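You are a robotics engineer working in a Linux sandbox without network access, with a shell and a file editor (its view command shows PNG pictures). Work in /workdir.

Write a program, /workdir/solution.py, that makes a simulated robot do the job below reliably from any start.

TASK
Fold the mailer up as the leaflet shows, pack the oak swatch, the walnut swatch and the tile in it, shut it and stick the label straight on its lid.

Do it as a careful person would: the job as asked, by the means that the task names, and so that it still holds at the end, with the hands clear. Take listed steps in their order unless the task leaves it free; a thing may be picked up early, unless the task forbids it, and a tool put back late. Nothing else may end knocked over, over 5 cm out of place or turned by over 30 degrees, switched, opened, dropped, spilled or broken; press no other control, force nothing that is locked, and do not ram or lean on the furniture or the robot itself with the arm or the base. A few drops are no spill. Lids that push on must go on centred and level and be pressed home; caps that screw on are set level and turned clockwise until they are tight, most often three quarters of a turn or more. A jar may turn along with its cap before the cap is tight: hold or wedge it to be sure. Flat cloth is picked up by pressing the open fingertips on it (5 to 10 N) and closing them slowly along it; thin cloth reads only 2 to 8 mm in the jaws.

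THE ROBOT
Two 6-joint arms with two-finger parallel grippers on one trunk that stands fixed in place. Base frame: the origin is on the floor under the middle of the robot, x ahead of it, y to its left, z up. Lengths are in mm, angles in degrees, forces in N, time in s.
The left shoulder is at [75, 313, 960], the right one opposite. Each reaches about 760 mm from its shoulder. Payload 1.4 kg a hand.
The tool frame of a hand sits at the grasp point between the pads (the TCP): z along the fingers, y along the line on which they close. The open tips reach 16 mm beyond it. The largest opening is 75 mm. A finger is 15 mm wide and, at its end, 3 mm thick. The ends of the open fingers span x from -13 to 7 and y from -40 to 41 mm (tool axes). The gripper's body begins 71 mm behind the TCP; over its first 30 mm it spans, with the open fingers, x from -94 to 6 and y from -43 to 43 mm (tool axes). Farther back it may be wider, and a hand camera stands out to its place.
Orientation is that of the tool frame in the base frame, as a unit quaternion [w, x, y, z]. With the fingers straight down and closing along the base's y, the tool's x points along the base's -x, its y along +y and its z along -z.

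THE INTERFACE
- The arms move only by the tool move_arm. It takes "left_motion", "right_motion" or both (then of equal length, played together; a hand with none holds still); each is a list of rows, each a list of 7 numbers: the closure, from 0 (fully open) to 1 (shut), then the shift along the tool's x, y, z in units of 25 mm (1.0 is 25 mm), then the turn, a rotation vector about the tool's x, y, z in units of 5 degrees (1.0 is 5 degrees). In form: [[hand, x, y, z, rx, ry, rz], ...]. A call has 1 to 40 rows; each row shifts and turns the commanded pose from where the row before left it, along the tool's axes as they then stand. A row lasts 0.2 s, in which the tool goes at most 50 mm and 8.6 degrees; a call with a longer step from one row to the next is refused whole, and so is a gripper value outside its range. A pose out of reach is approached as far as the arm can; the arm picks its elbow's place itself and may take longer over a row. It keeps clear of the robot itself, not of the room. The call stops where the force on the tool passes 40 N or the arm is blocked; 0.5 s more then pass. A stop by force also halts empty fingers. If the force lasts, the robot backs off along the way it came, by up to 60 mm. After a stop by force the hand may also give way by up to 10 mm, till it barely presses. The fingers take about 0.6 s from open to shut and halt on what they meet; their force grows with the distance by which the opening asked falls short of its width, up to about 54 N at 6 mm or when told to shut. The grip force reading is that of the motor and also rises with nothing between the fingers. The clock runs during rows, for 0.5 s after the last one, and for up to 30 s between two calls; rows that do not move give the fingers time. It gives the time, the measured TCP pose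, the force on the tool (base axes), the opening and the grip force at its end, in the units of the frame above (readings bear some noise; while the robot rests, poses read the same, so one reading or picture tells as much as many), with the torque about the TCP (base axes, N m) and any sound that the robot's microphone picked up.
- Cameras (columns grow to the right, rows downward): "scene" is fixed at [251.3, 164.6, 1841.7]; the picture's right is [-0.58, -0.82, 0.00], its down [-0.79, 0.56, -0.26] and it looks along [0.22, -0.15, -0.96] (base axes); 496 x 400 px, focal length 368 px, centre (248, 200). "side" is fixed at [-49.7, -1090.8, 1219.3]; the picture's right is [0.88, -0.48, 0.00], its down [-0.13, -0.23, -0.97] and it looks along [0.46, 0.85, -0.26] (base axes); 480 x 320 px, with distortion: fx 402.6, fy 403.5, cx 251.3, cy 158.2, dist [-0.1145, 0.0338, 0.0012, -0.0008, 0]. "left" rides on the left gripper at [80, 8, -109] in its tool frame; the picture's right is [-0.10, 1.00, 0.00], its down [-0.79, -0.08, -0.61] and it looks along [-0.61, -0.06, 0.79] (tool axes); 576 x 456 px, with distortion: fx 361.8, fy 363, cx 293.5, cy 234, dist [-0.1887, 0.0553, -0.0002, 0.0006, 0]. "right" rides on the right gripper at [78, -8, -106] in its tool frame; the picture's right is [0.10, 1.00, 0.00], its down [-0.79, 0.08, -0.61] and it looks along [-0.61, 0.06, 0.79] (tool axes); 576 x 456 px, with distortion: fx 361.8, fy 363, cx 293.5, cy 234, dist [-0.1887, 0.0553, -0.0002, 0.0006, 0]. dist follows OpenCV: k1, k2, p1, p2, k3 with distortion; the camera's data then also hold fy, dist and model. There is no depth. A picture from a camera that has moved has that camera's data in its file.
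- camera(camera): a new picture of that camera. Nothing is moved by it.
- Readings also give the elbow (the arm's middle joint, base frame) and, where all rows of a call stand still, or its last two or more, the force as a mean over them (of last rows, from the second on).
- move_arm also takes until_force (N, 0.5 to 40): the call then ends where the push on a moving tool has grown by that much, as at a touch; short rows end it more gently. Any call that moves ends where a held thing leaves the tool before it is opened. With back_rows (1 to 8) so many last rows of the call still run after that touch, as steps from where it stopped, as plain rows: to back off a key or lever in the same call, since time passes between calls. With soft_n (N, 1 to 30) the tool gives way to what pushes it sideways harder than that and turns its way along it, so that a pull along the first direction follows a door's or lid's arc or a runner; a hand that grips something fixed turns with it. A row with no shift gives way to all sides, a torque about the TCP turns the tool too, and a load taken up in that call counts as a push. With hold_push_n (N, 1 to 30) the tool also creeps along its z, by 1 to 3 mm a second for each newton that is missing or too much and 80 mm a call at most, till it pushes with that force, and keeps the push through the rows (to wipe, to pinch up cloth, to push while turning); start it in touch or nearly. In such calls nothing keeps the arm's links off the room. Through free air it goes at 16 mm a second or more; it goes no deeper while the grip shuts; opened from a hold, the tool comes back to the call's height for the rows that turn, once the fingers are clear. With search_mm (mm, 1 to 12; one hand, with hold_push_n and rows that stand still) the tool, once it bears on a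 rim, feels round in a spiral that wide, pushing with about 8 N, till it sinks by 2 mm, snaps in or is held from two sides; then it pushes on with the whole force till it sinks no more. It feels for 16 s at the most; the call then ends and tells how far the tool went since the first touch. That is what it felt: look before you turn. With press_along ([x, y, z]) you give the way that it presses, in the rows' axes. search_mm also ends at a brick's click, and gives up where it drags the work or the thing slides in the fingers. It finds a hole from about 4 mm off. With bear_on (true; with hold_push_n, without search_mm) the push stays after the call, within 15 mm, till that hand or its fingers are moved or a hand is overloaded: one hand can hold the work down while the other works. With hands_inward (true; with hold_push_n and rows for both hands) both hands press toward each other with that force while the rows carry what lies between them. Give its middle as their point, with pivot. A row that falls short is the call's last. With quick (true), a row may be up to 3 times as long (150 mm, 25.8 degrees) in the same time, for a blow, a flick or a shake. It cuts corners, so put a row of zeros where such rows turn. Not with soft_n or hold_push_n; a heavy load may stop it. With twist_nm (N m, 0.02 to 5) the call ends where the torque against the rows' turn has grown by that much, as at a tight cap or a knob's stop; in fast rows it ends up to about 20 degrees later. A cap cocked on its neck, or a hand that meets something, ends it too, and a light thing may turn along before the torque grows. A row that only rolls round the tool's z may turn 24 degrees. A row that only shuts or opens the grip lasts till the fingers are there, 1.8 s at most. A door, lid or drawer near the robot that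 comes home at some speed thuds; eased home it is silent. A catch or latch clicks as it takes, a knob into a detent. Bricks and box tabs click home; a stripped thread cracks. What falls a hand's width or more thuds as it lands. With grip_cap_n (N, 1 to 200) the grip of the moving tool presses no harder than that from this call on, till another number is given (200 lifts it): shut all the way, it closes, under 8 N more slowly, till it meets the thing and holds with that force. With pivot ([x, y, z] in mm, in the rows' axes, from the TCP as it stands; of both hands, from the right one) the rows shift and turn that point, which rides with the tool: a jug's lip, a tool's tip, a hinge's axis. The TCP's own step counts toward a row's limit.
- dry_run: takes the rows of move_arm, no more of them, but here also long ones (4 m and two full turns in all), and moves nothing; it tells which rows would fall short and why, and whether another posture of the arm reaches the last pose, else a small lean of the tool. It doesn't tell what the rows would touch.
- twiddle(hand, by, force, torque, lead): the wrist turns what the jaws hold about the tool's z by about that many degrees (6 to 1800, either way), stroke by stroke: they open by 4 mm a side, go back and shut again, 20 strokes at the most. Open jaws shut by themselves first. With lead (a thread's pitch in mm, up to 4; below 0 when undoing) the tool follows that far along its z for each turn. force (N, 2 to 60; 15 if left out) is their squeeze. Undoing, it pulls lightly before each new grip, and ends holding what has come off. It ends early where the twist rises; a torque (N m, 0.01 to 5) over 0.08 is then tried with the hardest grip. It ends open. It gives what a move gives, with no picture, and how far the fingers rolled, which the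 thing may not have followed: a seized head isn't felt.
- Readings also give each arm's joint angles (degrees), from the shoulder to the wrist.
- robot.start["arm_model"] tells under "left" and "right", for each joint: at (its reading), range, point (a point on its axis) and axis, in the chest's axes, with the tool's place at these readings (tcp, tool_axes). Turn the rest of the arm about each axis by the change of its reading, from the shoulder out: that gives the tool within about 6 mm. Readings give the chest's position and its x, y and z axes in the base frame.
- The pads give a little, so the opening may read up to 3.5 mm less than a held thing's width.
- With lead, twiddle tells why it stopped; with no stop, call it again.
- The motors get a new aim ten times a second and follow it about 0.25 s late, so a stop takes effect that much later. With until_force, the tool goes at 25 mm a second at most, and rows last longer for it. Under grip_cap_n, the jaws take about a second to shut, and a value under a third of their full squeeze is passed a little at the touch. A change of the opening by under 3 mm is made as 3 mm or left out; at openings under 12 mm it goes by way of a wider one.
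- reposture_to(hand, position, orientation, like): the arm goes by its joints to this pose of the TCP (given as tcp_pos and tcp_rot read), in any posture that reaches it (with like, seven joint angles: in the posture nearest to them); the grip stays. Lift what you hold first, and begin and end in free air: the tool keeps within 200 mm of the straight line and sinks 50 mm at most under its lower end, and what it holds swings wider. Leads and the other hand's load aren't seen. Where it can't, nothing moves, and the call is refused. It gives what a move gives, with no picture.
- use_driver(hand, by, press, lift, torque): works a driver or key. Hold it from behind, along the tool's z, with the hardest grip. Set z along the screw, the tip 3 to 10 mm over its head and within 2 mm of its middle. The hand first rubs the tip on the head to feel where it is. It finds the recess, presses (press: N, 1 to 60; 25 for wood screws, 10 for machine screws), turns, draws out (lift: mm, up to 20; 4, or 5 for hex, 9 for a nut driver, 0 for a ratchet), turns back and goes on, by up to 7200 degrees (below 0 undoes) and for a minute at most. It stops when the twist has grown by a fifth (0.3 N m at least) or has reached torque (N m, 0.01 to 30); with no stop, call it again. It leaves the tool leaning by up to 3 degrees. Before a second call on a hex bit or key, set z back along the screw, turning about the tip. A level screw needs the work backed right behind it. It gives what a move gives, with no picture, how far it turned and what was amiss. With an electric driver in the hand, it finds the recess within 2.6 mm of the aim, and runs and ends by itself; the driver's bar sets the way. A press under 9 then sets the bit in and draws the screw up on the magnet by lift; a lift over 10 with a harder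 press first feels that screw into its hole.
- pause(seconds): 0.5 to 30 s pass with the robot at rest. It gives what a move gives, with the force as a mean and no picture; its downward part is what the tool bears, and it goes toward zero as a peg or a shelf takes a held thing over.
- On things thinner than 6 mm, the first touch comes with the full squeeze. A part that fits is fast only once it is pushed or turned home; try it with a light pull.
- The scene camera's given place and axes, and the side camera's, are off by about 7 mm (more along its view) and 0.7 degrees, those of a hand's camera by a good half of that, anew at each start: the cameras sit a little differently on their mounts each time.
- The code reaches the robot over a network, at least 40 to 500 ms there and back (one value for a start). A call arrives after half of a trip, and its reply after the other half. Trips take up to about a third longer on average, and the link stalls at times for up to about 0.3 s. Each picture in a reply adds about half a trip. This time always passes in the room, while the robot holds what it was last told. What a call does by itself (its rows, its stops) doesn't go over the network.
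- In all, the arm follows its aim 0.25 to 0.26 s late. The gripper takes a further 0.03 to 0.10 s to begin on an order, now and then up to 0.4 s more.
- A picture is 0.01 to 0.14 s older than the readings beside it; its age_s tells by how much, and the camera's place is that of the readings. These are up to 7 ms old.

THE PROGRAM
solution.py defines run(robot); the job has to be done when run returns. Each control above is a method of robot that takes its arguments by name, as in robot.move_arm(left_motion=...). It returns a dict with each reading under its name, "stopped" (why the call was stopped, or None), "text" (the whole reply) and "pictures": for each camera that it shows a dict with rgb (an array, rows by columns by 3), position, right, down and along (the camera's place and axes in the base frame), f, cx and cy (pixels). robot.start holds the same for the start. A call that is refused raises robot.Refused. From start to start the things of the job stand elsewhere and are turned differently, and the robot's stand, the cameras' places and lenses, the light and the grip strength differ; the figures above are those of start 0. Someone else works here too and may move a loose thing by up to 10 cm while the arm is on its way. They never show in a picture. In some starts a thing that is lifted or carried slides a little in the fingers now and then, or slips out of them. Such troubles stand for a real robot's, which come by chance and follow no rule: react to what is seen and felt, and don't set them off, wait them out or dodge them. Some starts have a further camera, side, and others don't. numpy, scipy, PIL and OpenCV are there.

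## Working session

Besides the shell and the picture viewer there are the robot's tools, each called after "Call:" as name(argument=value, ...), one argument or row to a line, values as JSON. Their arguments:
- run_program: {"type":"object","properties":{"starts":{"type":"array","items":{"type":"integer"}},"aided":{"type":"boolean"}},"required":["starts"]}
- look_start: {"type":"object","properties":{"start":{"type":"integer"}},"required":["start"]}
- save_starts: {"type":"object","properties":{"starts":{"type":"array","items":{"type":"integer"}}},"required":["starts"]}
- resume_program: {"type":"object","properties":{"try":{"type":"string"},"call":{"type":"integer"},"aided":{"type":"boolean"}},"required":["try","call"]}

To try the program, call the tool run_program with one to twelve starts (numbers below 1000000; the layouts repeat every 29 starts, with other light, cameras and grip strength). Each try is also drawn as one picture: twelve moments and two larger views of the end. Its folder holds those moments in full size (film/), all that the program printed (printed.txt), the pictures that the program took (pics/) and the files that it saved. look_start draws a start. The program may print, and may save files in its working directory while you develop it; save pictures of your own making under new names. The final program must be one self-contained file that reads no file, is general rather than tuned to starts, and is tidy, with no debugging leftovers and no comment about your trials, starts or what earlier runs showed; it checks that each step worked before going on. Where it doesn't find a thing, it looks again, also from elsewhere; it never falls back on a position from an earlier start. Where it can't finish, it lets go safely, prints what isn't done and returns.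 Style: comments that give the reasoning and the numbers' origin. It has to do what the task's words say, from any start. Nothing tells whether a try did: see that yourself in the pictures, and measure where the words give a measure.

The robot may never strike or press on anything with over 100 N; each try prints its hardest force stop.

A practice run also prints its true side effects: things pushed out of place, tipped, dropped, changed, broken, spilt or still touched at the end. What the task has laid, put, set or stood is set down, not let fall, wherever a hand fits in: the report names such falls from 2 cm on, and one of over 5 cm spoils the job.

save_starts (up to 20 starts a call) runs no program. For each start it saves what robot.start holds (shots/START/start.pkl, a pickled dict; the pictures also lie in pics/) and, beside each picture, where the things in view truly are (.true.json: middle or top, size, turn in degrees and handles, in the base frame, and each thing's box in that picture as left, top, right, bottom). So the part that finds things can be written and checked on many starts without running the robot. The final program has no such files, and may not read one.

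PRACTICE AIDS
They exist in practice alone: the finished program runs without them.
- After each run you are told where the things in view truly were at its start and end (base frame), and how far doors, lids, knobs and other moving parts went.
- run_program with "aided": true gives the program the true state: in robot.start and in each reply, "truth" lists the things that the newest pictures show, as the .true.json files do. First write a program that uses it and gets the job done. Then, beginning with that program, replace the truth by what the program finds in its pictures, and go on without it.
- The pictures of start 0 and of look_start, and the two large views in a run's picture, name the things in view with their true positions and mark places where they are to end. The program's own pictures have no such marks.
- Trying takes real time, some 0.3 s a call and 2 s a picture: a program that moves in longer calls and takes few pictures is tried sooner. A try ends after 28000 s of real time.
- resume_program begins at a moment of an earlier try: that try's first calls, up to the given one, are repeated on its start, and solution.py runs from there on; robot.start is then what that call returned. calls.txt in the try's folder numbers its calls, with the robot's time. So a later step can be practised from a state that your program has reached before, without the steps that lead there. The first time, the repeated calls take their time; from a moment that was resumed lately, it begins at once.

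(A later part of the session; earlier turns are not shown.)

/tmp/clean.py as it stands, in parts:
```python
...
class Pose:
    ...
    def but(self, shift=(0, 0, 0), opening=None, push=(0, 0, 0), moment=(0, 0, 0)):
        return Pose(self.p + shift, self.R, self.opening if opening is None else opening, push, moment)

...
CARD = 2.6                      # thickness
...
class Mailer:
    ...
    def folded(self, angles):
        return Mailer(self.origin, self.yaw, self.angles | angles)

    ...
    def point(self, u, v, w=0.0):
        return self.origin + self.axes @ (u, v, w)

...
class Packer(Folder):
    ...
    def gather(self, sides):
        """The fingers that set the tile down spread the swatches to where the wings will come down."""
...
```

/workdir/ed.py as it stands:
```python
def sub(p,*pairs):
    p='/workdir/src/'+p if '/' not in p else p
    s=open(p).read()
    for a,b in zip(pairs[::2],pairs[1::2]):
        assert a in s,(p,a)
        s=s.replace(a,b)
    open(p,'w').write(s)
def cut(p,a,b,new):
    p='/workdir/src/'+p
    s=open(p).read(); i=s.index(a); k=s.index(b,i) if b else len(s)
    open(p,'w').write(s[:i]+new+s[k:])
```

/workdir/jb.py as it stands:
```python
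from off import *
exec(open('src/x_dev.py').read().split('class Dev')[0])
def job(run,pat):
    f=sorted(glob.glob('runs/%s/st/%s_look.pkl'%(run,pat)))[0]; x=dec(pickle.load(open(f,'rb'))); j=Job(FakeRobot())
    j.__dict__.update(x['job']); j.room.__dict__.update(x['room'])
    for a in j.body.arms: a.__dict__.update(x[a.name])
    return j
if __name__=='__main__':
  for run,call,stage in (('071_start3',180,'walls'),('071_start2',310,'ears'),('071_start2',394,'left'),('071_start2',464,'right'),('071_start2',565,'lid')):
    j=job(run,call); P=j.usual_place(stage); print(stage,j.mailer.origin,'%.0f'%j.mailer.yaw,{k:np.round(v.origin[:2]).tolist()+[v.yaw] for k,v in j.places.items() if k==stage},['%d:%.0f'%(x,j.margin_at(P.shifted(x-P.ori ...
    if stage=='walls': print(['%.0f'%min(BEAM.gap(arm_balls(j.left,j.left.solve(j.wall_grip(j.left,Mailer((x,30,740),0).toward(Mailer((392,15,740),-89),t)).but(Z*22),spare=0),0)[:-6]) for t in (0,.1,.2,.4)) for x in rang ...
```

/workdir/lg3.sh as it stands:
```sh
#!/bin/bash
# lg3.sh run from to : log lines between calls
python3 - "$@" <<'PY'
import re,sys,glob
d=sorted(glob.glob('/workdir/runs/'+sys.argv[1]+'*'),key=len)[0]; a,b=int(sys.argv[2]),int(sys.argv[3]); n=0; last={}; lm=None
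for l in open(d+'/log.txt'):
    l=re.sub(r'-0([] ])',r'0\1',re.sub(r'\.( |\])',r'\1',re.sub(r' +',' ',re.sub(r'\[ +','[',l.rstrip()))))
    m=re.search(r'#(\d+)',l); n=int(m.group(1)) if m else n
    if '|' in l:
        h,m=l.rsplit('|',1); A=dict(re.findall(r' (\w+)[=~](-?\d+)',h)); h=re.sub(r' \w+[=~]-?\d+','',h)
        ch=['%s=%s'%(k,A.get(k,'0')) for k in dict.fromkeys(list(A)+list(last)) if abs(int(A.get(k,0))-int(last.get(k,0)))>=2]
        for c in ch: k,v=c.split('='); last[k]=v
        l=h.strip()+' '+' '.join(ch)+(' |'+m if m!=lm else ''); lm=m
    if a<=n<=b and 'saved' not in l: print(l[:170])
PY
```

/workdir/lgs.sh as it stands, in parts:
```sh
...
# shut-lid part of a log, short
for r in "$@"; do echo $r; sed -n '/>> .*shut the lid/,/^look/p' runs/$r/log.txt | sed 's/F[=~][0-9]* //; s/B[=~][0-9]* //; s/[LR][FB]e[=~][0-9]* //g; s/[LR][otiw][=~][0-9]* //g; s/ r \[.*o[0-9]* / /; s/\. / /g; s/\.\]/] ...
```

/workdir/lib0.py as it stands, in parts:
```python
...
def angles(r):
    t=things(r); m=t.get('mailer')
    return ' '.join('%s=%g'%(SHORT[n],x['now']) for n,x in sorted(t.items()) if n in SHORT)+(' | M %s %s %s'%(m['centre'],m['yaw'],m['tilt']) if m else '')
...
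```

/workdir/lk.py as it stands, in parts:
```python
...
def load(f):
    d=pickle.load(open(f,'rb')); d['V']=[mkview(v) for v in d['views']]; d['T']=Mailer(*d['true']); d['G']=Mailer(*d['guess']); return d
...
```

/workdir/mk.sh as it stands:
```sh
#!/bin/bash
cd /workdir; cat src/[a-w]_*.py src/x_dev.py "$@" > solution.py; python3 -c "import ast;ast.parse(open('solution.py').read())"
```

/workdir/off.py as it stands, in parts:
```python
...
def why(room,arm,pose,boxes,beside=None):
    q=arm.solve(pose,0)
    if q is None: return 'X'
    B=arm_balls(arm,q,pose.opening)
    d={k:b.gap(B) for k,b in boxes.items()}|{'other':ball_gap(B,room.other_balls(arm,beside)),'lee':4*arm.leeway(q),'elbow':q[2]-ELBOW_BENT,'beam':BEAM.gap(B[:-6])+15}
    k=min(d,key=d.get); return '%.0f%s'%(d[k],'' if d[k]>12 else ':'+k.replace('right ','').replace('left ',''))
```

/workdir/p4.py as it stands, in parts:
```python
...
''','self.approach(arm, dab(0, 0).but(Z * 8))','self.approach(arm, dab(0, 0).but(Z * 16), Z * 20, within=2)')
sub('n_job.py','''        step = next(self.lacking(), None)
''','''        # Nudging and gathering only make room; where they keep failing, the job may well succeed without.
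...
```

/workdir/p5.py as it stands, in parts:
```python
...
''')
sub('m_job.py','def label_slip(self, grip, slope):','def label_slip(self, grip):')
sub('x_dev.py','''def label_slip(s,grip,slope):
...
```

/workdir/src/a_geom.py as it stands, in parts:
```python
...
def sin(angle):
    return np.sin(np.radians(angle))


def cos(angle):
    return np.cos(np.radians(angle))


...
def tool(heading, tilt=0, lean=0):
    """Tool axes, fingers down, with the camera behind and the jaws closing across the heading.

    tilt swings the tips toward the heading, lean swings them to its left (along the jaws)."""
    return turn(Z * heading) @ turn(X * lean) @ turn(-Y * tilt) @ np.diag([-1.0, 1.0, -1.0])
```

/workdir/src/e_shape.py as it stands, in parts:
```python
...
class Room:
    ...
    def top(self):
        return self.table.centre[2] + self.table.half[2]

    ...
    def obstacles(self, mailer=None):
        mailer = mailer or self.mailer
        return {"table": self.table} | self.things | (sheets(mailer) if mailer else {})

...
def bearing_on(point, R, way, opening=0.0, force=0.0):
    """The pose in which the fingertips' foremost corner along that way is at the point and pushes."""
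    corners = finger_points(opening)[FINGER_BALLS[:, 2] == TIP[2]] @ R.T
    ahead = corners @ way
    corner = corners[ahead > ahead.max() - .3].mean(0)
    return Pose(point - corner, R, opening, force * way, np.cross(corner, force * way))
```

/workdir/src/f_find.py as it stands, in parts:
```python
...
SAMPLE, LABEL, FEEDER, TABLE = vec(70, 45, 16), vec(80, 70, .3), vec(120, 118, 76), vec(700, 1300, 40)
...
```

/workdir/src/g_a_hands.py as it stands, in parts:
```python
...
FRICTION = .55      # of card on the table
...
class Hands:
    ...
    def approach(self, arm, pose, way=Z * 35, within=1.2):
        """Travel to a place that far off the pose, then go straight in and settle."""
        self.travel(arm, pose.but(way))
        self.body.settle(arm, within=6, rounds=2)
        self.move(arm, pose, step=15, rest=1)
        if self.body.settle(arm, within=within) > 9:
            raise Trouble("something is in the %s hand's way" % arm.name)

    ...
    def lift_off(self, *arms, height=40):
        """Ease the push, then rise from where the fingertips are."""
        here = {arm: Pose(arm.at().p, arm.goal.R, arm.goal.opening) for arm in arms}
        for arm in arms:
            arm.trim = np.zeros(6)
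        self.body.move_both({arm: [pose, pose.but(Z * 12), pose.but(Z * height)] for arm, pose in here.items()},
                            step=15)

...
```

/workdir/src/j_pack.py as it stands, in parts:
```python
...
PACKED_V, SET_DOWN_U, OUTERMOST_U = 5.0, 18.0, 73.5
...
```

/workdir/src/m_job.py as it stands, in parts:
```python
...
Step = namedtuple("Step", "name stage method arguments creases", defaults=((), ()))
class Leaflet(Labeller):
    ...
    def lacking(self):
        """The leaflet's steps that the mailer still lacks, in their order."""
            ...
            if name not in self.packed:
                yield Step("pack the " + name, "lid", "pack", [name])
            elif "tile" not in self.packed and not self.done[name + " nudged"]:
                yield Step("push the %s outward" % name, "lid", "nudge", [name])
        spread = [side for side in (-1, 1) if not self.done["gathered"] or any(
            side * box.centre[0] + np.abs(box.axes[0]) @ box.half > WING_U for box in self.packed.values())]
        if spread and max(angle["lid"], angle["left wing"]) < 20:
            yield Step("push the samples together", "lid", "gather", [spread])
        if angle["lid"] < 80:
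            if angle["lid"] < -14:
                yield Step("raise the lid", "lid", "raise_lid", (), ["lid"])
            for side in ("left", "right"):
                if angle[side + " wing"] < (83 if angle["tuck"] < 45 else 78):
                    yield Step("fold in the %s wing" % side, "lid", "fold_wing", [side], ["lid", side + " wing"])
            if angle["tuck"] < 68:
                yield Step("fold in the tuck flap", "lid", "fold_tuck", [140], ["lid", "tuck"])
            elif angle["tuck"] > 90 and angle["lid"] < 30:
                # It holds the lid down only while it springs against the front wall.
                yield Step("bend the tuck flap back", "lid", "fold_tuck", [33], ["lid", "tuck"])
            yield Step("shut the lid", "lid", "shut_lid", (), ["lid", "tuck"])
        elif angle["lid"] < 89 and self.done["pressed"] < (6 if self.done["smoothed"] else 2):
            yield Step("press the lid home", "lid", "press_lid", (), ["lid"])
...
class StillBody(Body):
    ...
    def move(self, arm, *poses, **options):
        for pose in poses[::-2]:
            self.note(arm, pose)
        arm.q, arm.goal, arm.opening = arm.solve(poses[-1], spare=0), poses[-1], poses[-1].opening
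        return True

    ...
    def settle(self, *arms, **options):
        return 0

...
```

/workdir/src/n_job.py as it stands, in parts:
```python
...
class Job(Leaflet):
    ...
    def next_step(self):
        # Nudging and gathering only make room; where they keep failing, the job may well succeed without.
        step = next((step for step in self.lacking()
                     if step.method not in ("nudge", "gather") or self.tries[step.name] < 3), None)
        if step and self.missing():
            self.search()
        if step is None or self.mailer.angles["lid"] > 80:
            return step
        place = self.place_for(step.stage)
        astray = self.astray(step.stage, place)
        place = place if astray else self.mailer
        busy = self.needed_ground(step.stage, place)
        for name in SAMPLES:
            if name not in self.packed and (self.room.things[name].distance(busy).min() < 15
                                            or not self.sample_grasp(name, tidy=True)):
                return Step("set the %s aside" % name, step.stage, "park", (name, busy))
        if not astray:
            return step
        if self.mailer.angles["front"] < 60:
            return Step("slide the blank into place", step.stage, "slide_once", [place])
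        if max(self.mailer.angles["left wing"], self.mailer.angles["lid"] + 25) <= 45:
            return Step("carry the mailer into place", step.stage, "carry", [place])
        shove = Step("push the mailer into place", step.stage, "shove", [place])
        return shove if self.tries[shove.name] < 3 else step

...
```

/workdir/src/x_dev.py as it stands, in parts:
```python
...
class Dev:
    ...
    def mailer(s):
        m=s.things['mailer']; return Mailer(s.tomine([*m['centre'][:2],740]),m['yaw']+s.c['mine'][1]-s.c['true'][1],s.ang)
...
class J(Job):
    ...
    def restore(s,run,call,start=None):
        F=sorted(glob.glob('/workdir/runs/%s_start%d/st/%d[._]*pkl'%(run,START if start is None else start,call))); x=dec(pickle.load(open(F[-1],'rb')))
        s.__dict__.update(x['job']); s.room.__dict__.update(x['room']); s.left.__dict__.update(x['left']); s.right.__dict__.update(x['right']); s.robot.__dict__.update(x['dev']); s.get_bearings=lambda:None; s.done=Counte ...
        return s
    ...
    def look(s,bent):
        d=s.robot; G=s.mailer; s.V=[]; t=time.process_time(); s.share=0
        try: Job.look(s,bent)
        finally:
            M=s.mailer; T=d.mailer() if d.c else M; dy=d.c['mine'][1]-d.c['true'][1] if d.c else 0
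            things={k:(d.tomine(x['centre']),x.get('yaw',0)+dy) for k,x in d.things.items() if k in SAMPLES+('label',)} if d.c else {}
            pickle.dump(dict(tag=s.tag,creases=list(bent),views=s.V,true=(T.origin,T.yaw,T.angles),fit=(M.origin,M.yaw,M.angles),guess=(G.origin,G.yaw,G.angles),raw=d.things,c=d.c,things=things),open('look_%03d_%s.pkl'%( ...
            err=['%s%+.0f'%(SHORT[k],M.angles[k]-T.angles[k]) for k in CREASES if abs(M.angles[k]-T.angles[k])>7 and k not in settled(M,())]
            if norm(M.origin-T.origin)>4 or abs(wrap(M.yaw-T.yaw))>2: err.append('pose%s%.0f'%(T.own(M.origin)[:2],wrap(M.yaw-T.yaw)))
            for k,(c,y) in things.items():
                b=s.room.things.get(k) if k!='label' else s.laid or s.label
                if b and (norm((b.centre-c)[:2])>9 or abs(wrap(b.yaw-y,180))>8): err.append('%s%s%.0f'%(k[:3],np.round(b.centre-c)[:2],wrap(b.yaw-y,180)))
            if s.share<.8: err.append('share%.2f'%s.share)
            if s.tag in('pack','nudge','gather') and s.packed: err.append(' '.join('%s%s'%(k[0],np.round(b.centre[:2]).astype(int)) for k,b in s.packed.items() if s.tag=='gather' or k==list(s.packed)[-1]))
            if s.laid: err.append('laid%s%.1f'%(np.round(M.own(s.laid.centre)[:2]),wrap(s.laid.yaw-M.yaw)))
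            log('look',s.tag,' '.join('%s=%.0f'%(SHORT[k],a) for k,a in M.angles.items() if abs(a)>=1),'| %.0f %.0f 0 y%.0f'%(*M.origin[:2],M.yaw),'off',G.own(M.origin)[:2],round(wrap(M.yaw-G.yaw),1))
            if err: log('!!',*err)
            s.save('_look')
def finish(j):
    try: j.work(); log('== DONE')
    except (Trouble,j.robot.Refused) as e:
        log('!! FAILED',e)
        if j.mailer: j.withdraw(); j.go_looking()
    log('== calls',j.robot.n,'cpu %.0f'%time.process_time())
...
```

```bash
cd /workdir; cat src/j_pack.py; grep -n "^SAMPLE\b\|^SAMPLE " src/*.py; grep -E '^>>|^!!' runs/100_start2019/log.txt | sed -n '/pack the oak/,/raise the lid/p' | cut -c1-110 | tr '\n' ';'; python3 - <<'E'
import pickle,glob,numpy as np
for f in sorted(glob.glob('/workdir/runs/100_start2019/look_*.pkl')):
    n=int(f.split('look_')[1][:3])
    if 520<n<860:
        x=pickle.load(open(f,'rb')); r=x['raw']; m=r['mailer']; a=np.radians(m['yaw']); R=np.array([[np.cos(a),np.sin(a)],[-np.sin(a),np.cos(a)]])
        print(n,x['tag'],*['%s%s'%(k[0],np.round(R@(np.array(r[k]['centre'][:2])-m['centre'][:2]))) for k in('oak swatch','walnut swatch','tile') if r[k]['centre'][2]>749.5])
E
```

```text
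# ---------------------------------------------------------------- packing

# The samples lie side by side, clear of the wings and the tuck flap. The hand is too broad to set one
# down beside a wall, so the two light ones are set down nearer the middle and nudged outward.
PACKED_V, SET_DOWN_U, OUTERMOST_U = 5.0, 18.0, 73.5
WING_U = 76.0       # a wing that is bent in by 95 degrees comes down this far from the middle


class Packer(Folder):
    def free_side(self):
        """Where the next swatch goes (-1: left)."""
        return -np.sign(sum(box.centre[0] for box in self.packed.values()) or 1)

    def pack(self, name):
        arm, box, mailer = self.left, self.room.things[name], self.mailer
        grasp = self.sample_grasp(name, tidy=True)
        self.take_sample(name, grasp)
        held = arm.at()
        side = self.free_side() * (name != "tile")
        swivel = wrap(mailer.yaw + 180 - bearing(grasp.R[:, 1]))
        spot = vec(side * SET_DOWN_U, PACKED_V, CARD + SAMPLE[2] / 2)
        down = grasp.swung(box.centre, Z * swivel).but(mailer.point(*spot) - box.centre + Z * (held.p - grasp.p)[2], 0)
        self.move(arm, grasp.but(Z * 40, 0))
        self.check_held(name)
        self.approach(arm, down.but(Z * 85), Z * 15, within=2)
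        self.check_held(name)
        # Between its neighbours there is room for the very tips only: they stay 6 mm higher.
        self.set_down(down.but(Z * 6 * (not side)), 48, 3 * abs(side))
        self.packed[name] = Box(spot, SAMPLE, turn(Z * 90))
        self.move(arm, down.but(Z * 26, 48), step=12)
        if side:
            self.nudge(name)
        else:
            self.move(arm, arm.goal.but(Z * 85), step=20)

    def nudge(self, name):
        """Push a swatch outward with the back of the shut fingers, which is broad enough to keep it square."""
        arm, box = self.left, self.packed[name]
        side, half = np.sign(box.centre[0] or 1), np.abs(box.axes[0]) @ box.half

        def pusher(edge, w):
            """Against the swatch when its inner edge is that far out."""
            return self.mailer.pose((side * (edge - 5), np.clip(box.centre[1] - 5, -10, 5), w), -side * 4, 22)

        start, to = abs(box.centre[0]) - half, OUTERMOST_U - 2 * half
        if self.mailer.own(arm.at().p)[2] > WALL:
            self.approach(arm, pusher(start, 85), Z * 15, within=2)
        self.move(arm, pusher(start + 10, 30), pusher(start - 7, 30), pusher(start - 7, 9), step=12, rest=1)
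        self.body.settle(arm, within=1.5)
        self.move(arm, pusher(to - 3, 9), step=5, rest=1)
        self.move(arm, pusher(to, 9), rest=1)
        self.body.settle(arm, within=1)
        self.move(arm, pusher(to - 15, 12), step=8)
        self.move(arm, arm.goal.but(Z * 85), step=20)
        self.packed[name] = Box(vec(side * (to + half), *box.centre[1:]), SAMPLE, box.axes)
        self.done[name + " nudged"] += 1

    def gather(self, sides):
        """The fingers that set the tile down spread the swatches to where the wings will come down."""
        arm = self.left
        for side in sides:
            def tips(u, w):
                """Leaning by the fingers' taper, the tips get right into the corner; there they are 6 mm thick."""
                R = tool(self.mailer.yaw + 90, 26, -28 * side)
                return bearing_on(self.mailer.point(side * u, PACKED_V, w), R, -Z)

            self.approach(arm, tips(76, 30), Z * 60, within=1.5)
            self.move(arm, tips(82, 24), rest=1)
            self.body.settle(arm, rounds=1)
            self.move(arm, tips(82, 9), step=4, rest=1)
            self.move(arm, tips(75.5, 9), step=4, rest=1)
            self.body.settle(arm, rounds=3)
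            self.move(arm, tips(76, 30), tips(60, 95), step=15)
        self.done["gathered"] += 1
src/f_find.py:6:SAMPLE, LABEL, FEEDER, TABLE = vec(70, 45, 16), vec(80, 70, .3), vec(120, 118, 76), vec(700, 1300, 40)
>> #548 pack the oak swatch;!! wal[11.  3.]0 o[-47   2];>> #588 pack the walnut swatch;!! w[ 51 -10];>> #623 pack the tile;!! t[1 7];>> #654 push the samples together;!! o[-51   2] w[ 43 -16] t[-1  5];>> #693 raise the lid;522 roll_side
548 carry
588 pack o[-48.   4.]
623 pack o[-49.   4.] w[50. -8.]
654 pack o[-53.   5.] w[58. -8.] t[1. 7.]
693 gather o[-48.   5.] w[ 43. -20.] t[-2.  6.]
719 raise_lid o[-48.   6.] w[ 43. -20.] t[-2.  6.]
756 fold_wing o[-48.   5.] w[ 42. -18.] t[-2.  6.]
792 fold_wing o[-48.   6.] w[ 43. -18.] t[-2.  5.]
822 fold_tuck o[-49.   6.] w[ 42. -18.] t[-3.  5.]
856 shut_lid o[-50.   6.] w[ 43. -17.] t[-3.  5.]
```

```bash
cd /workdir; python3 - <<'E'
import pickle,glob,numpy as np
V=[];E=[]
for f in sorted(glob.glob('/workdir/runs/*/look_*gather.pkl')):
    if int(f.split('/')[3][:3])<78: continue
    x=pickle.load(open(f,'rb')); r=x['raw']; m=r['mailer']; a=np.radians(m['yaw']); R=np.array([[np.cos(a),np.sin(a)],[-np.sin(a),np.cos(a)]])
    V.append([(R@(np.array(r[k]['centre'][:2])-m['centre'][:2]))[1] for k in('oak swatch','walnut swatch','tile')])
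V=np.array(V); print(len(V)); print(np.sort(V,0)[:6].round().T, V.mean(0).round(1), V.max(0).round())
E
grep -n "def slide_once" -B2 -A30 src/h_move.py | cut -d- -f2- | head -48; grep -n "def pose" -A4 src/c_model.py | head -12
```

```text
47
[[ -4.  -2.  -1.  -1.  -1.  -1.]
 [-20. -12. -11.  -9.  -7.  -7.]
 [ -3.  -2.  -1.   0.   0.   0.]] [2.7 0.3 4.6] [11. 12. 11.]
        return pose.but(push=(PRESS - 3) * (FRICTION * way / max(norm(way), 8) - Z))

88:    def slide_once(self, goal):
        """One stroke along the route: pressing fingertips grip the card a little better than the table does."""
        start, after = self.route(goal)[:2]
        whole = 1 / max(strokes_between(start, after), 1)
        for share in (whole, whole * .6, whole * .3):
            poses = self.grip_spots([start.toward(after, share * t) for t in (0, .5, 1)])
            if poses:
                break
        else:
            raise Trouble("the hands find no hold on the blank")
        self.press({arm: path[0] for arm, path in poses.items()}, PRESS - 3)
        self.body.move_both({arm: [self.dragging(pose, path) for pose in path] for arm, path in poses.items()},
                            step=12, rest=1)
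        self.body.settle(*poses, within=5, rounds=2, only=(X, Y), most=15)
        self.lift_off(*poses)
        self.room.mailer = start.toward(after, share)

    def sample_grasp(self, name, tidy=False):
        """The best grasp across the sample's width, or None. One that is not tidy may be askew or off centre."""
        box, arm, found = self.room.things[name], self.left, []
        out, _ = arm.outward(box.centre)
        along = out + wrap(box.yaw - out, 180)
        for heading in (along, along - 180 * np.sign(along - out)):
            for skew in (0,) if tidy else (0, 12, 24, 34):
                for tilt in (25, 31, 37) if tidy else (25, 31, 37, 43, 15, 5):
                    for back in (0,) if tidy else (0, 12, 22):
                        cost = skew + back + abs(tilt - 25) / 2 + abs(heading - out) / 10
                        place = box.centre - back * turn(Z * heading)[:, 0] - Z * (SAMPLE[2] / 2 - 3.5)
                        R = tool(heading - skew * np.sign(heading - out), tilt)
                        found.append((cost, Pose(place + Z * TIP_HALF * sin(tilt), R, 72 if skew else 66)))
        for _, pose in sorted(found, key=lambda each: each[0]):
107:    def pose(self, place, heading, tilt=0, lean=0, opening=0.0, push=(0, 0, 0)):
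108-        """A pose in the mailer's axes; heading 0 points from the front wall to the lid, 90 to the left."""
109-        return Pose(self.point(*place), tool(self.yaw + 90 + heading, tilt, lean), opening, self.axes @ push)
110-
111-    def frames(self):
--
167:    def pose(self, p, angle, tilt, opening=0.0, finger=0, push=(0, 0, 0)):
168-        """Fingers parallel to the panel at that angle, pointing at the crease and tilted ahead.
169-
170-        At p is the leading corner of the inner fingertip (finger 1), of the outer one (-1) or between them."""
171-        z = cos(tilt) * -self.radial(angle) + sin(tilt) * self.ahead
```

```bash
cd /workdir; python3 - <<'E'
from ed import *
sub('j_pack.py','''this far from the middle

''','''this far from the middle
TUCK_V = -44.0      # the tuck flap needs 4 mm behind the front wall, and a sample is seen within some 6 mm

''')
open('src/j_pack.py','a').write('''
    def draw_back(self, name):
        """A sample at the front wall would stop the tuck flap. No finger fits in there, so draw it by its top."""
        arm, (u, v, _) = self.left, self.packed[name].centre

        def tips(middle):
            """On the sample, a little toward the lid from its middle, so that it trails straight."""
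            return bearing_on(self.mailer.point(u, middle + 6, CARD + SAMPLE[2]), tool(self.mailer.yaw + 90, 22), -Z)

        self.approach(arm, tips(v).but(Z * 6), Z * 70, within=2)
        self.move(arm, tips(v).but(push=-Z * 6), step=3, rest=1)
        self.move(arm, tips(PACKED_V).but(push=6 * (FRICTION * self.mailer.axes[:, 1] - Z)), step=3, rest=2)
        self.body.settle(arm, within=3, rounds=2, only=(X, Y), most=10)
        self.lift_off(arm, height=85)
''')
sub('m_job.py','''        if angle["lid"] < 80:
            if angle["lid"] < -14:
''','''        if angle["lid"] < 80:
            if angle["lid"] < -14:
                for name, box in self.packed.items():
                    if box.centre[1] - np.abs(box.axes[1]) @ box.half < TUCK_V:
                        yield Step("draw the %s off the front wall" % name, "lid", "draw_back", [name])
''')
sub('n_job.py','''        # Nudging and gathering only make room; where they keep failing, the job may well succeed without.
        step = next((step for step in self.lacking()
                     if step.method not in ("nudge", "gather") or self.tries[step.name] < 3), None)''','''        # Some steps only make room; where they keep failing, the job may well succeed without.
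        step = next((step for step in self.lacking()
                     if step.method not in ("nudge", "gather", "draw_back") or self.tries[step.name] < 3), None)''')
sub('x_dev.py',"s.tag in('pack','nudge','gather') and s.packed","s.tag in('pack','nudge','gather','draw_back') and s.packed","if s.tag=='gather' or","if s.tag in('gather','draw_back') or")
E
cat > e51.py <<'E'
def run(robot):
    j=J(robot).restore('100',693); finish(j)
E
./mk.sh e51.py; cat > q2.py <<'E'
from jb import *
j=job('100_start2019',693); print([s.name for s in j.lacking()][:3], j.mailer.angles['lid'])
for u in (-52,0,52):
  for lid in (-42,-16):
    M=j.mailer.folded({'lid':lid}); j.room.mailer=M
    P=[bearing_on(M.point(u,v+6,CARD+16),tool(M.yaw+90,22),-Z).but(Z*z) for v,z in ((-20,0),(5,0),(-20,76),(5,85))]
    print(u,lid,[why(j.room,j.left,p,j.room.obstacles()) for p in P])
E
python3 q2.py
```

```text
['draw the walnut swatch off the front wall', 'raise the lid', 'fold in the left wing'] -46.65035059637029
-52 -42 ['8:inner', '8:inner', '42', '49']
-52 -16 ['8:inner', '0:lid', '31', '7:tuck']
0 -42 ['16', '12', '52', '52']
0 -16 ['12:lid', '0:lid', '31', '7:tuck']
52 -42 ['8:inner', '8:inner', '42', '47']
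52 -16 ['8:inner', '0:lid', '31', '7:tuck']
```

Call:
resume_program(
  try="100_start2019",
  call=693,
  aided=true,
)

```text
start 2019: the program ran to its end; ended at 2056 s after 278 calls; force stops 4, the hardest at 40 N; side effects: none; picture: runs/101_start2019/film.png
truly, at the start (base frame, mm): mailer middle [403.0, 96.0, 741.0], turned -92.0 degrees; oak swatch middle [387.0, 402.0, 748.0], turned 39.0 degrees; mailer inside top [407.0, 96.0, 743.0], turned -92.0 degrees; walnut swatch middle [523.0, 285.0, 748.0], turned 89.0 degrees; tile middle [630.0, 418.0, 748.0], turned 97.0 degrees; label middle [402.0, -348.0, 815.0], turned -53.0 degrees; mailer right front ear middle [312.0, -16.0, 741.0], turned to -0.0 degrees (shut 90.0, open 0.0); mailer right wall top middle [397.0, -63.0, 741.0], turned to 0.0 degrees (shut 90.0, open 0.0); mailer right outer wall middle [399.0, -29.0, 741.0], turned to -0.0 degrees (shut 90.0, open 0.0); mailer right inner wall middle [396.0, -98.0, 741.0], turned to 0.0 degrees (shut 90.0, open 0.0); mailer left front ear middle [320.0, 214.0, 741.0], turned to -0.0 degrees (shut 90.0, open 0.0); mailer front wall middle [315.0, 99.0, 741.0], turned to -0.0 degrees (shut 90.0, open 0.0); mailer left inner wall middle [410.0, 290.0, 741.0], turned to 0.0 degrees (shut 90.0, open 0.0); mailer left wall top middle [409.0, 256.0, 741.0], turned to 0.0 degrees (shut 90.0, open 0.0); mailer left outer wall middle [407.0, 221.0, 741.0], turned to -0.0 degrees (shut 90.0, open 0.0); mailer right back ear middle [486.0, -22.0, 741.0], turned to 0.0 degrees (shut 90.0, open 0.0)
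truly, at the end (base frame, mm): mailer middle [387.0, 20.0, 741.0], turned -86.0 degrees; oak swatch middle [387.0, 69.0, 751.0], turned 3.0 degrees; mailer inside top [391.0, 21.0, 743.0], turned -86.0 degrees; walnut swatch middle [389.0, -25.0, 751.0], turned -177.0 degrees; tile middle [389.0, 23.0, 751.0], turned 3.0 degrees; label middle [389.0, -3.0, 804.0], turned -87.0 degrees; label feeder middle [440.0, -319.0, 777.0], turned -53.0 degrees; mailer left wall top middle [380.0, 110.0, 805.0], turned to 89.6 degrees (shut 90.0, open 0.0); mailer left front ear middle [348.0, 108.0, 772.0], turned to 89.5 degrees (shut 90.0, open 0.0); mailer left outer wall middle [379.0, 114.0, 773.0], turned to 89.6 degrees (shut 90.0, open 0.0); mailer left lid wing middle [381.0, 102.0, 779.0], turned to 91.3 degrees (shut 90.0, open 0.0); mailer left inner wall middle [380.0, 107.0, 774.0], turned to 89.8 degrees (shut 90.0, open 0.0); mailer left back ear middle [411.0, 113.0, 771.0], turned to 89.5 degrees (shut 90.0, open 0.0); mailer right wall top middle [393.0, -69.0, 805.0], turned to 89.9 degrees (shut 90.0, open 0.0); mailer right front ear middle [362.0, -72.0, 772.0], turned to 89.5 degrees (shut 90.0, open 0.0); mailer right outer wall middle [394.0, -73.0, 773.0], turned to 89.6 degrees (shut 90.0, open 0.0)
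truly, parts that move: mailer right front ear turns from 90 (shut) to 0 (open) degrees: -0 at the start, -32.1 to 148.6 on the way, 89.5 at the end; mailer right wall top turns from 90 (shut) to 0 (open) degrees: 0 at the start, -0.4 to 99.5 on the way, 89.9 at the end; mailer right outer wall turns from 90 (shut) to 0 (open) degrees: -0 at the start, -6 to 90.4 on the way, 89.6 at the end; mailer right inner wall turns from 90 (shut) to 0 (open) degrees: 0 at the start, 0 to 104 on the way, 89.5 at the end; mailer left front ear turns from 90 (shut) to 0 (open) degrees: -0 at the start, -32.1 to 148.8 on the way, 89.5 at the end; mailer front wall turns from 90 (shut) to 0 (open) degrees: -0 at the start, -0 to 148 on the way, 89.3 at the end; mailer left inner wall turns from 90 (shut) to 0 (open) degrees: 0 at the start, 0 to 102.5 on the way, 89.8 at the end; mailer left wall top turns from 90 (shut) to 0 (open) degrees: 0 at the start, -0.5 to 99 on the way, 89.6 at the end
```

```bash
cd /workdir; sed -n '1,/raise the lid/p' runs/101_start2019/log.txt | sed 's/F[=~][0-9]* //; s/B[=~][0-9]* //; s/[LR][FB]e[=~][0-9]* //g; s/[LR][otiw][=~][0-9]* //g; s/\. / /g; s/\.\]/]/g; s/  */ /g; s/ 741//; s/ t0//' | cut -c1-110; grep -E '^>>|^==|^!!' runs/101_start2019/log.txt | cut -c1-70 | tail -22 | tr '\n' ';'; echo; ./lg3.sh 100_start2020 186 215 | cut -c1-120 | grep -E '>>|look|!!'
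```

```text
>> #693 draw the walnut swatch off the front wall
#696 settled l [42 -1 98] e[-0 3 0] F[-0 -0 -1] o0 lid=-46 tuck~10 Lw~-1 | 384 19 y-89
#697 approach l [44 0 28] e[1 4 1] F[-2 -1 1] o0 lid=-46 tuck~10 Lw~-1 | 384 19 y-89
#700 settled l [43 -5 28] e[ 1 -1 0] F[-0 -1 -1] o0 lid=-46 tuck~10 Lw~-1 | 384 19 y-89
#701 draw_back l [41 -6 23] e[-2 -3 2] F[0 0 4] o0 lid~-46 tuck~10 Lw~-1 | 384 19 y-89
#702 draw_back l [40 25 22] e[-3 7 1] F[-2 -1 3] o0 lid=-46 tuck~10 Lw~-1 | 384 19 y-89
#704 settled l [42 23 22] e[-0 5 1] F[0 2 3] o0 lid=-46 tuck~10 Lw~-1 | 384 19 y-89
#705 lift_off l [ 38 19 104] e[-4 -4 -4] F[ 2 2 -1] o0 lid=-46 tuck~10 Lw~-1 | 384 19 y-89
look draw_back lid=-46 tuck=9 Rw=-1 Lw=-2 | 386 18 0 y271 off [0 0.1] -0.0
!! o[-51 4] w[45 0] t[-1 5]
>> #716 raise the lid
>> #693 draw the walnut swatch off the front wall;!! o[-51   4] w[45  0] t[-1  5];>> #716 raise the lid;>> #744 fold in the left wing;>> #783 fold in the right wing;>> #817 fold in the tuck flap;>> #847 shut the lid;>> #881 lay the label on the lid;== slip [1.3 0.9 0. ] 0.8;!! laid[24.  2.]-0.4;>> #920 press the label on;!! #939 stopped stopped in row 6 (left hand): the force on the tool pa;!! #944 stopped stopped in row 6 (left hand): the force on the tool pa;!! laid[24.  2.]-0.4;== DONE;== calls 971 cpu 101;
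look start_flap  | 409 18 0 y8 off [2.6 -2.1] 0.6
!! oak[10 0]-2
>> #202 lift the front wall's edge
look start_flap  | 411 15 0 y9 off [1.5 -2.7] 0.3
!! oak[10 0]-2
```

```bash
cd /workdir; ./mk.sh; rm -rf bak_1830; cp -r src bak_1830
```

```text
(no output)
```

Call:
run_program(
  starts=[2022,2023,2024,2025,2026,2027,2028,2029,2030,2031,2032,2033],
  aided=true,
)

```text
start 2022: the program ran to its end; ended at 1865 s after 893 calls; force stops 0; side effects: none; picture: runs/102_start2022/film.png
truly, at the start (base frame, mm): mailer middle [455.0, -24.0, 741.0], turned -65.0 degrees; oak swatch middle [634.0, 306.0, 748.0], turned -15.0 degrees; mailer inside top [459.0, -23.0, 743.0], turned -65.0 degrees; walnut swatch middle [397.0, 325.0, 748.0], turned 115.0 degrees; tile middle [636.0, 400.0, 748.0], turned 28.0 degrees; label middle [584.0, -357.0, 815.0], turned -106.0 degrees; mailer left front ear middle [328.0, 43.0, 741.0], turned to -0.0 degrees (shut 90.0, open 0.0); mailer front wall middle [376.0, -62.0, 741.0], turned to 0.0 degrees (shut 90.0, open 0.0); mailer left outer wall middle [402.0, 89.0, 741.0], turned to -0.0 degrees (shut 90.0, open 0.0); mailer right front ear middle [426.0, -165.0, 741.0], turned to -0.0 degrees (shut 90.0, open 0.0); mailer left wall top middle [387.0, 120.0, 741.0], turned to 0.0 degrees (shut 90.0, open 0.0); mailer left inner wall middle [372.0, 151.0, 741.0], turned to 0.0 degrees (shut 90.0, open 0.0); mailer right outer wall middle [509.0, -137.0, 741.0], turned to -0.0 degrees (shut 90.0, open 0.0); mailer left back ear middle [485.0, 117.0, 741.0], turned to 0.0 degrees (shut 90.0, open 0.0); mailer back wall middle [535.0, 13.0, 741.0], turned to -0.0 degrees (shut 90.0, open 0.0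); mailer right wall top middle [524.0, -169.0, 741.0], turned to 0.0 degrees (shut 90.0, open 0.0)
truly, at the end (base frame, mm): mailer middle [392.0, 23.0, 741.0], turned -92.0 degrees; oak swatch middle [387.0, 74.0, 751.0], turned -2.0 degrees; mailer inside top [396.0, 23.0, 743.0], turned -92.0 degrees; walnut swatch middle [384.0, -20.0, 751.0], turned 177.0 degrees; tile middle [394.0, 25.0, 751.0], turned -3.0 degrees; label middle [387.0, 1.0, 804.0], turned -92.0 degrees; mailer left wall top middle [395.0, 113.0, 804.0], turned to 90.5 degrees (shut 90.0, open 0.0); mailer left front ear middle [363.0, 114.0, 772.0], turned to 89.5 degrees (shut 90.0, open 0.0); mailer left outer wall middle [395.0, 116.0, 773.0], turned to 89.6 degrees (shut 90.0, open 0.0); mailer left lid wing middle [395.0, 104.0, 779.0], turned to 92.4 degrees (shut 90.0, open 0.0); mailer left inner wall middle [394.0, 109.0, 773.0], turned to 88.8 degrees (shut 90.0, open 0.0); mailer right wall top middle [389.0, -67.0, 805.0], turned to 87.3 degrees (shut 90.0, open 0.0); mailer left back ear middle [425.0, 112.0, 771.0], turned to 89.5 degrees (shut 90.0, open 0.0); mailer right front ear middle [357.0, -66.0, 772.0], turned to 89.5 degrees (shut 90.0, open 0.0); mailer right outer wall middle [388.0, -71.0, 773.0], turned to 89.6 degrees (shut 90.0, open 0.0); mailer right inner wall middle [389.0, -63.0, 774.0], turned to 92.1 degrees (shut 90.0, open 0.0)
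truly, parts that move: mailer left front ear turns from 90 (shut) to 0 (open) degrees: -0 at the start, -27.6 to 149.5 on the way, 89.5 at the end; mailer front wall turns from 90 (shut) to 0 (open) degrees: 0 at the start, 0 to 146.4 on the way, 89.2 at the end; mailer left outer wall turns from 90 (shut) to 0 (open) degrees: -0 at the start, -6.6 to 90.4 on the way, 89.6 at the end; mailer right front ear turns from 90 (shut) to 0 (open) degrees: -0 at the start, -27.6 to 148.7 on the way, 89.5 at the end; mailer left wall top turns from 90 (shut) to 0 (open) degrees: 0 at the start, -0.4 to 99.2 on the way, 90.5 at the end; mailer left inner wall turns from 90 (shut) to 0 (open) degrees: 0 at the start, 0 to 99.7 on the way, 88.8 at the end; mailer right outer wall turns from 90 (shut) to 0 (open) degrees: -0 at the start, -6.8 to 90.4 on the way, 89.6 at the end; mailer left back ear turns from 90 (shut) to 0 (open) degrees: 0 at the start, -21.9 to 147.7 on the way, 89.5 at the end
Trying to pack the tile: the tile has been moved.

start 2023: the program ran to its end; ended at 1811 s after 867 calls; force stops 1, the hardest at 40 N; side effects: none; picture: runs/102_start2023/film.png
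truly, at the start (base frame, mm): mailer middle [446.0, 17.0, 741.0], turned -92.0 degrees; oak swatch middle [395.0, 412.0, 748.0], turned 103.0 degrees; mailer inside top [450.0, 17.0, 743.0], turned -92.0 degrees; walnut swatch middle [377.0, 301.0, 748.0], turned 10.0 degrees; tile middle [484.0, 297.0, 748.0], turned 77.0 degrees; label middle [570.0, -349.0, 815.0], turned -77.0 degrees; mailer right front ear middle [356.0, -95.0, 741.0], turned to -0.0 degrees (shut 90.0, open 0.0); mailer front wall middle [359.0, 20.0, 741.0], turned to 0.0 degrees (shut 90.0, open 0.0); mailer left inner wall middle [453.0, 211.0, 741.0], turned to 0.0 degrees (shut 90.0, open 0.0); mailer left wall top middle [452.0, 177.0, 741.0], turned to 0.0 degrees (shut 90.0, open 0.0); mailer left front ear middle [364.0, 135.0, 741.0], turned to -0.0 degrees (shut 90.0, open 0.0); mailer left outer wall middle [451.0, 142.0, 741.0], turned to -0.0 degrees (shut 90.0, open 0.0); mailer right outer wall middle [442.0, -108.0, 741.0], turned to -0.0 degrees (shut 90.0, open 0.0); mailer right wall top middle [441.0, -142.0, 741.0], turned to 0.0 degrees (shut 90.0, open 0.0); mailer right inner wall middle [440.0, -177.0, 741.0], turned to 0.0 degrees (shut 90.0, open 0.0); mailer left back ear middle [537.0, 129.0, 741.0], turned to 0.0 degrees (shut 90.0, open 0.0)
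truly, at the end (base frame, mm): mailer middle [392.0, 15.0, 741.0], turned -83.0 degrees; oak swatch middle [388.0, 65.0, 751.0], turned 6.0 degrees; mailer inside top [396.0, 15.0, 743.0], turned -83.0 degrees; walnut swatch middle [407.0, -27.0, 751.0], turned 5.0 degrees; tile middle [397.0, 18.0, 751.0], turned 5.0 degrees; label middle [394.0, -5.0, 804.0], turned -82.0 degrees; mailer left wall top middle [380.0, 104.0, 804.0], turned to 91.3 degrees (shut 90.0, open 0.0); mailer right wall top middle [403.0, -75.0, 805.0], turned to 88.8 degrees (shut 90.0, open 0.0); mailer left outer wall middle [380.0, 107.0, 773.0], turned to 89.6 degrees (shut 90.0, open 0.0); mailer left front ear middle [348.0, 100.0, 772.0], turned to 89.5 degrees (shut 90.0, open 0.0); mailer left lid wing middle [382.0, 95.0, 779.0], turned to 93.1 degrees (shut 90.0, open 0.0); mailer left inner wall middle [381.0, 100.0, 773.0], turned to 88.0 degrees (shut 90.0, open 0.0); mailer left back ear middle [411.0, 108.0, 771.0], turned to 89.5 degrees (shut 90.0, open 0.0); mailer right front ear middle [372.0, -79.0, 772.0], turned to 89.5 degrees (shut 90.0, open 0.0); mailer right outer wall middle [404.0, -78.0, 773.0], turned to 89.6 degrees (shut 90.0, open 0.0); mailer right inner wall middle [403.0, -71.0, 774.0], turned to 90.6 degrees (shut 90.0, open 0.0)
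truly, parts that move: mailer right front ear turns from 90 (shut) to 0 (open) degrees: -0 at the start, -24 to 148.2 on the way, 89.5 at the end; mailer front wall turns from 90 (shut) to 0 (open) degrees: 0 at the start, 0 to 145.1 on the way, 89.3 at the end; mailer left inner wall turns from 90 (shut) to 0 (open) degrees: 0 at the start, -0.1 to 102.5 on the way, 88 at the end; mailer left wall top turns from 90 (shut) to 0 (open) degrees: 0 at the start, -0.3 to 99.2 on the way, 91.3 at the end; mailer left front ear turns from 90 (shut) to 0 (open) degrees: -0 at the start, -24 to 149 on the way, 89.5 at the end; mailer left outer wall turns from 90 (shut) to 0 (open) degrees: -0 at the start, -5.1 to 90.4 on the way, 89.6 at the end; mailer right outer wall turns from 90 (shut) to 0 (open) degrees: -0 at the start, -6.5 to 90.4 on the way, 89.6 at the end; mailer right wall top turns from 90 (shut) to 0 (open) degrees: 0 at the start, -0.4 to 99.6 on the way, 88.8 at the end

start 2024: the program ran to its end; ended at 1789 s after 900 calls; force stops 1, the hardest at 40 N; side effects: none; picture: runs/102_start2024/film.png
truly, at the start (base frame, mm): mailer middle [458.0, -124.0, 741.0], turned 7.0 degrees; oak swatch middle [354.0, 212.0, 748.0], turned 62.0 degrees; mailer inside top [458.0, -120.0, 743.0], turned 7.0 degrees; walnut swatch middle [540.0, 224.0, 748.0], turned 103.0 degrees; tile middle [404.0, 331.0, 748.0], turned -85.0 degrees; label middle [330.0, -382.0, 815.0], turned -90.0 degrees; label feeder middle [378.0, -382.0, 777.0], turned -90.0 degrees; mailer left front ear middle [355.0, -225.0, 741.0], turned to -0.0 degrees (shut 90.0, open 0.0); mailer left inner wall middle [266.0, -149.0, 741.0], turned to -0.0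 degrees (shut 90.0, open 0.0); mailer left wall top middle [300.0, -145.0, 741.0], turned to -0.0 degrees (shut 90.0, open 0.0); mailer front wall middle [470.0, -211.0, 741.0], turned to 0.0 degrees (shut 90.0, open 0.0); mailer left outer wall middle [334.0, -140.0, 741.0], turned to -0.0 degrees (shut 90.0, open 0.0); mailer tuck flap middle [425.0, 131.0, 741.0], turned to -0.0 degrees (shut 90.0, open 0.0)
truly, at the end (base frame, mm): mailer middle [396.0, 19.0, 741.0], turned -88.0 degrees; oak swatch middle [401.0, 69.0, 751.0], turned -3.0 degrees; mailer inside top [400.0, 19.0, 743.0], turned -88.0 degrees; walnut swatch middle [395.0, -23.0, 751.0], turned 178.0 degrees; tile middle [395.0, 23.0, 751.0], turned 178.0 degrees; label middle [400.0, -4.0, 804.0], turned -89.0 degrees; label feeder middle [378.0, -382.0, 777.0], turned -90.0 degrees; mailer left wall top middle [394.0, 109.0, 805.0], turned to 85.9 degrees (shut 90.0, open 0.0); mailer left front ear middle [362.0, 108.0, 772.0], turned to 89.5 degrees (shut 90.0, open 0.0); mailer left outer wall middle [394.0, 112.0, 773.0], turned to 89.6 degrees (shut 90.0, open 0.0); mailer right wall top middle [399.0, -72.0, 805.0], turned to 89.7 degrees (shut 90.0, open 0.0); mailer left lid wing middle [395.0, 100.0, 779.0], turned to 92.7 degrees (shut 90.0, open 0.0); mailer left inner wall middle [394.0, 105.0, 774.0], turned to 93.4 degrees (shut 90.0, open 0.0); mailer left back ear middle [425.0, 110.0, 771.0], turned to 89.5 degrees (shut 90.0, open 0.0); mailer right front ear middle [367.0, -72.0, 772.0], turned to 89.5 degrees (shut 90.0, open 0.0); mailer right outer wall middle [399.0, -75.0, 773.0], turned to 89.6 degrees (shut 90.0, open 0.0)
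truly, parts that move: mailer left front ear turns from 90 (shut) to 0 (open) degrees: -0 at the start, -16.9 to 149.3 on the way, 89.5 at the end; mailer left inner wall turns from 90 (shut) to 0 (open) degrees: -0 at the start, -0 to 108.8 on the way, 93.4 at the end; mailer left wall top turns from 90 (shut) to 0 (open) degrees: -0 at the start, -0.4 to 98.8 on the way, 85.9 at the end; mailer front wall turns from 90 (shut) to 0 (open) degrees: 0 at the start, 0 to 142.5 on the way, 89.4 at the end; mailer left outer wall turns from 90 (shut) to 0 (open) degrees: -0 at the start, -6.3 to 90.4 on the way, 89.6 at the end; mailer tuck flap turns from 90 (shut) to 0 (open) degrees: -0 at the start, -0.4 to 140 on the way, 88.3 at the end; mailer left lid wing turns from 90 (shut) to 0 (open) degrees: 0 at the start, -2.7 to 157.8 on the way, 92.7 at the end; mailer lid turns from 90 (shut) to 0 (open) degrees: -0 at the start, -86.4 to 91.5 on the way, 91.3 at the end

start 2025: the program ran to its end; ended at 1724 s after 875 calls; force stops 0; side effects: none; picture: runs/102_start2025/film.png
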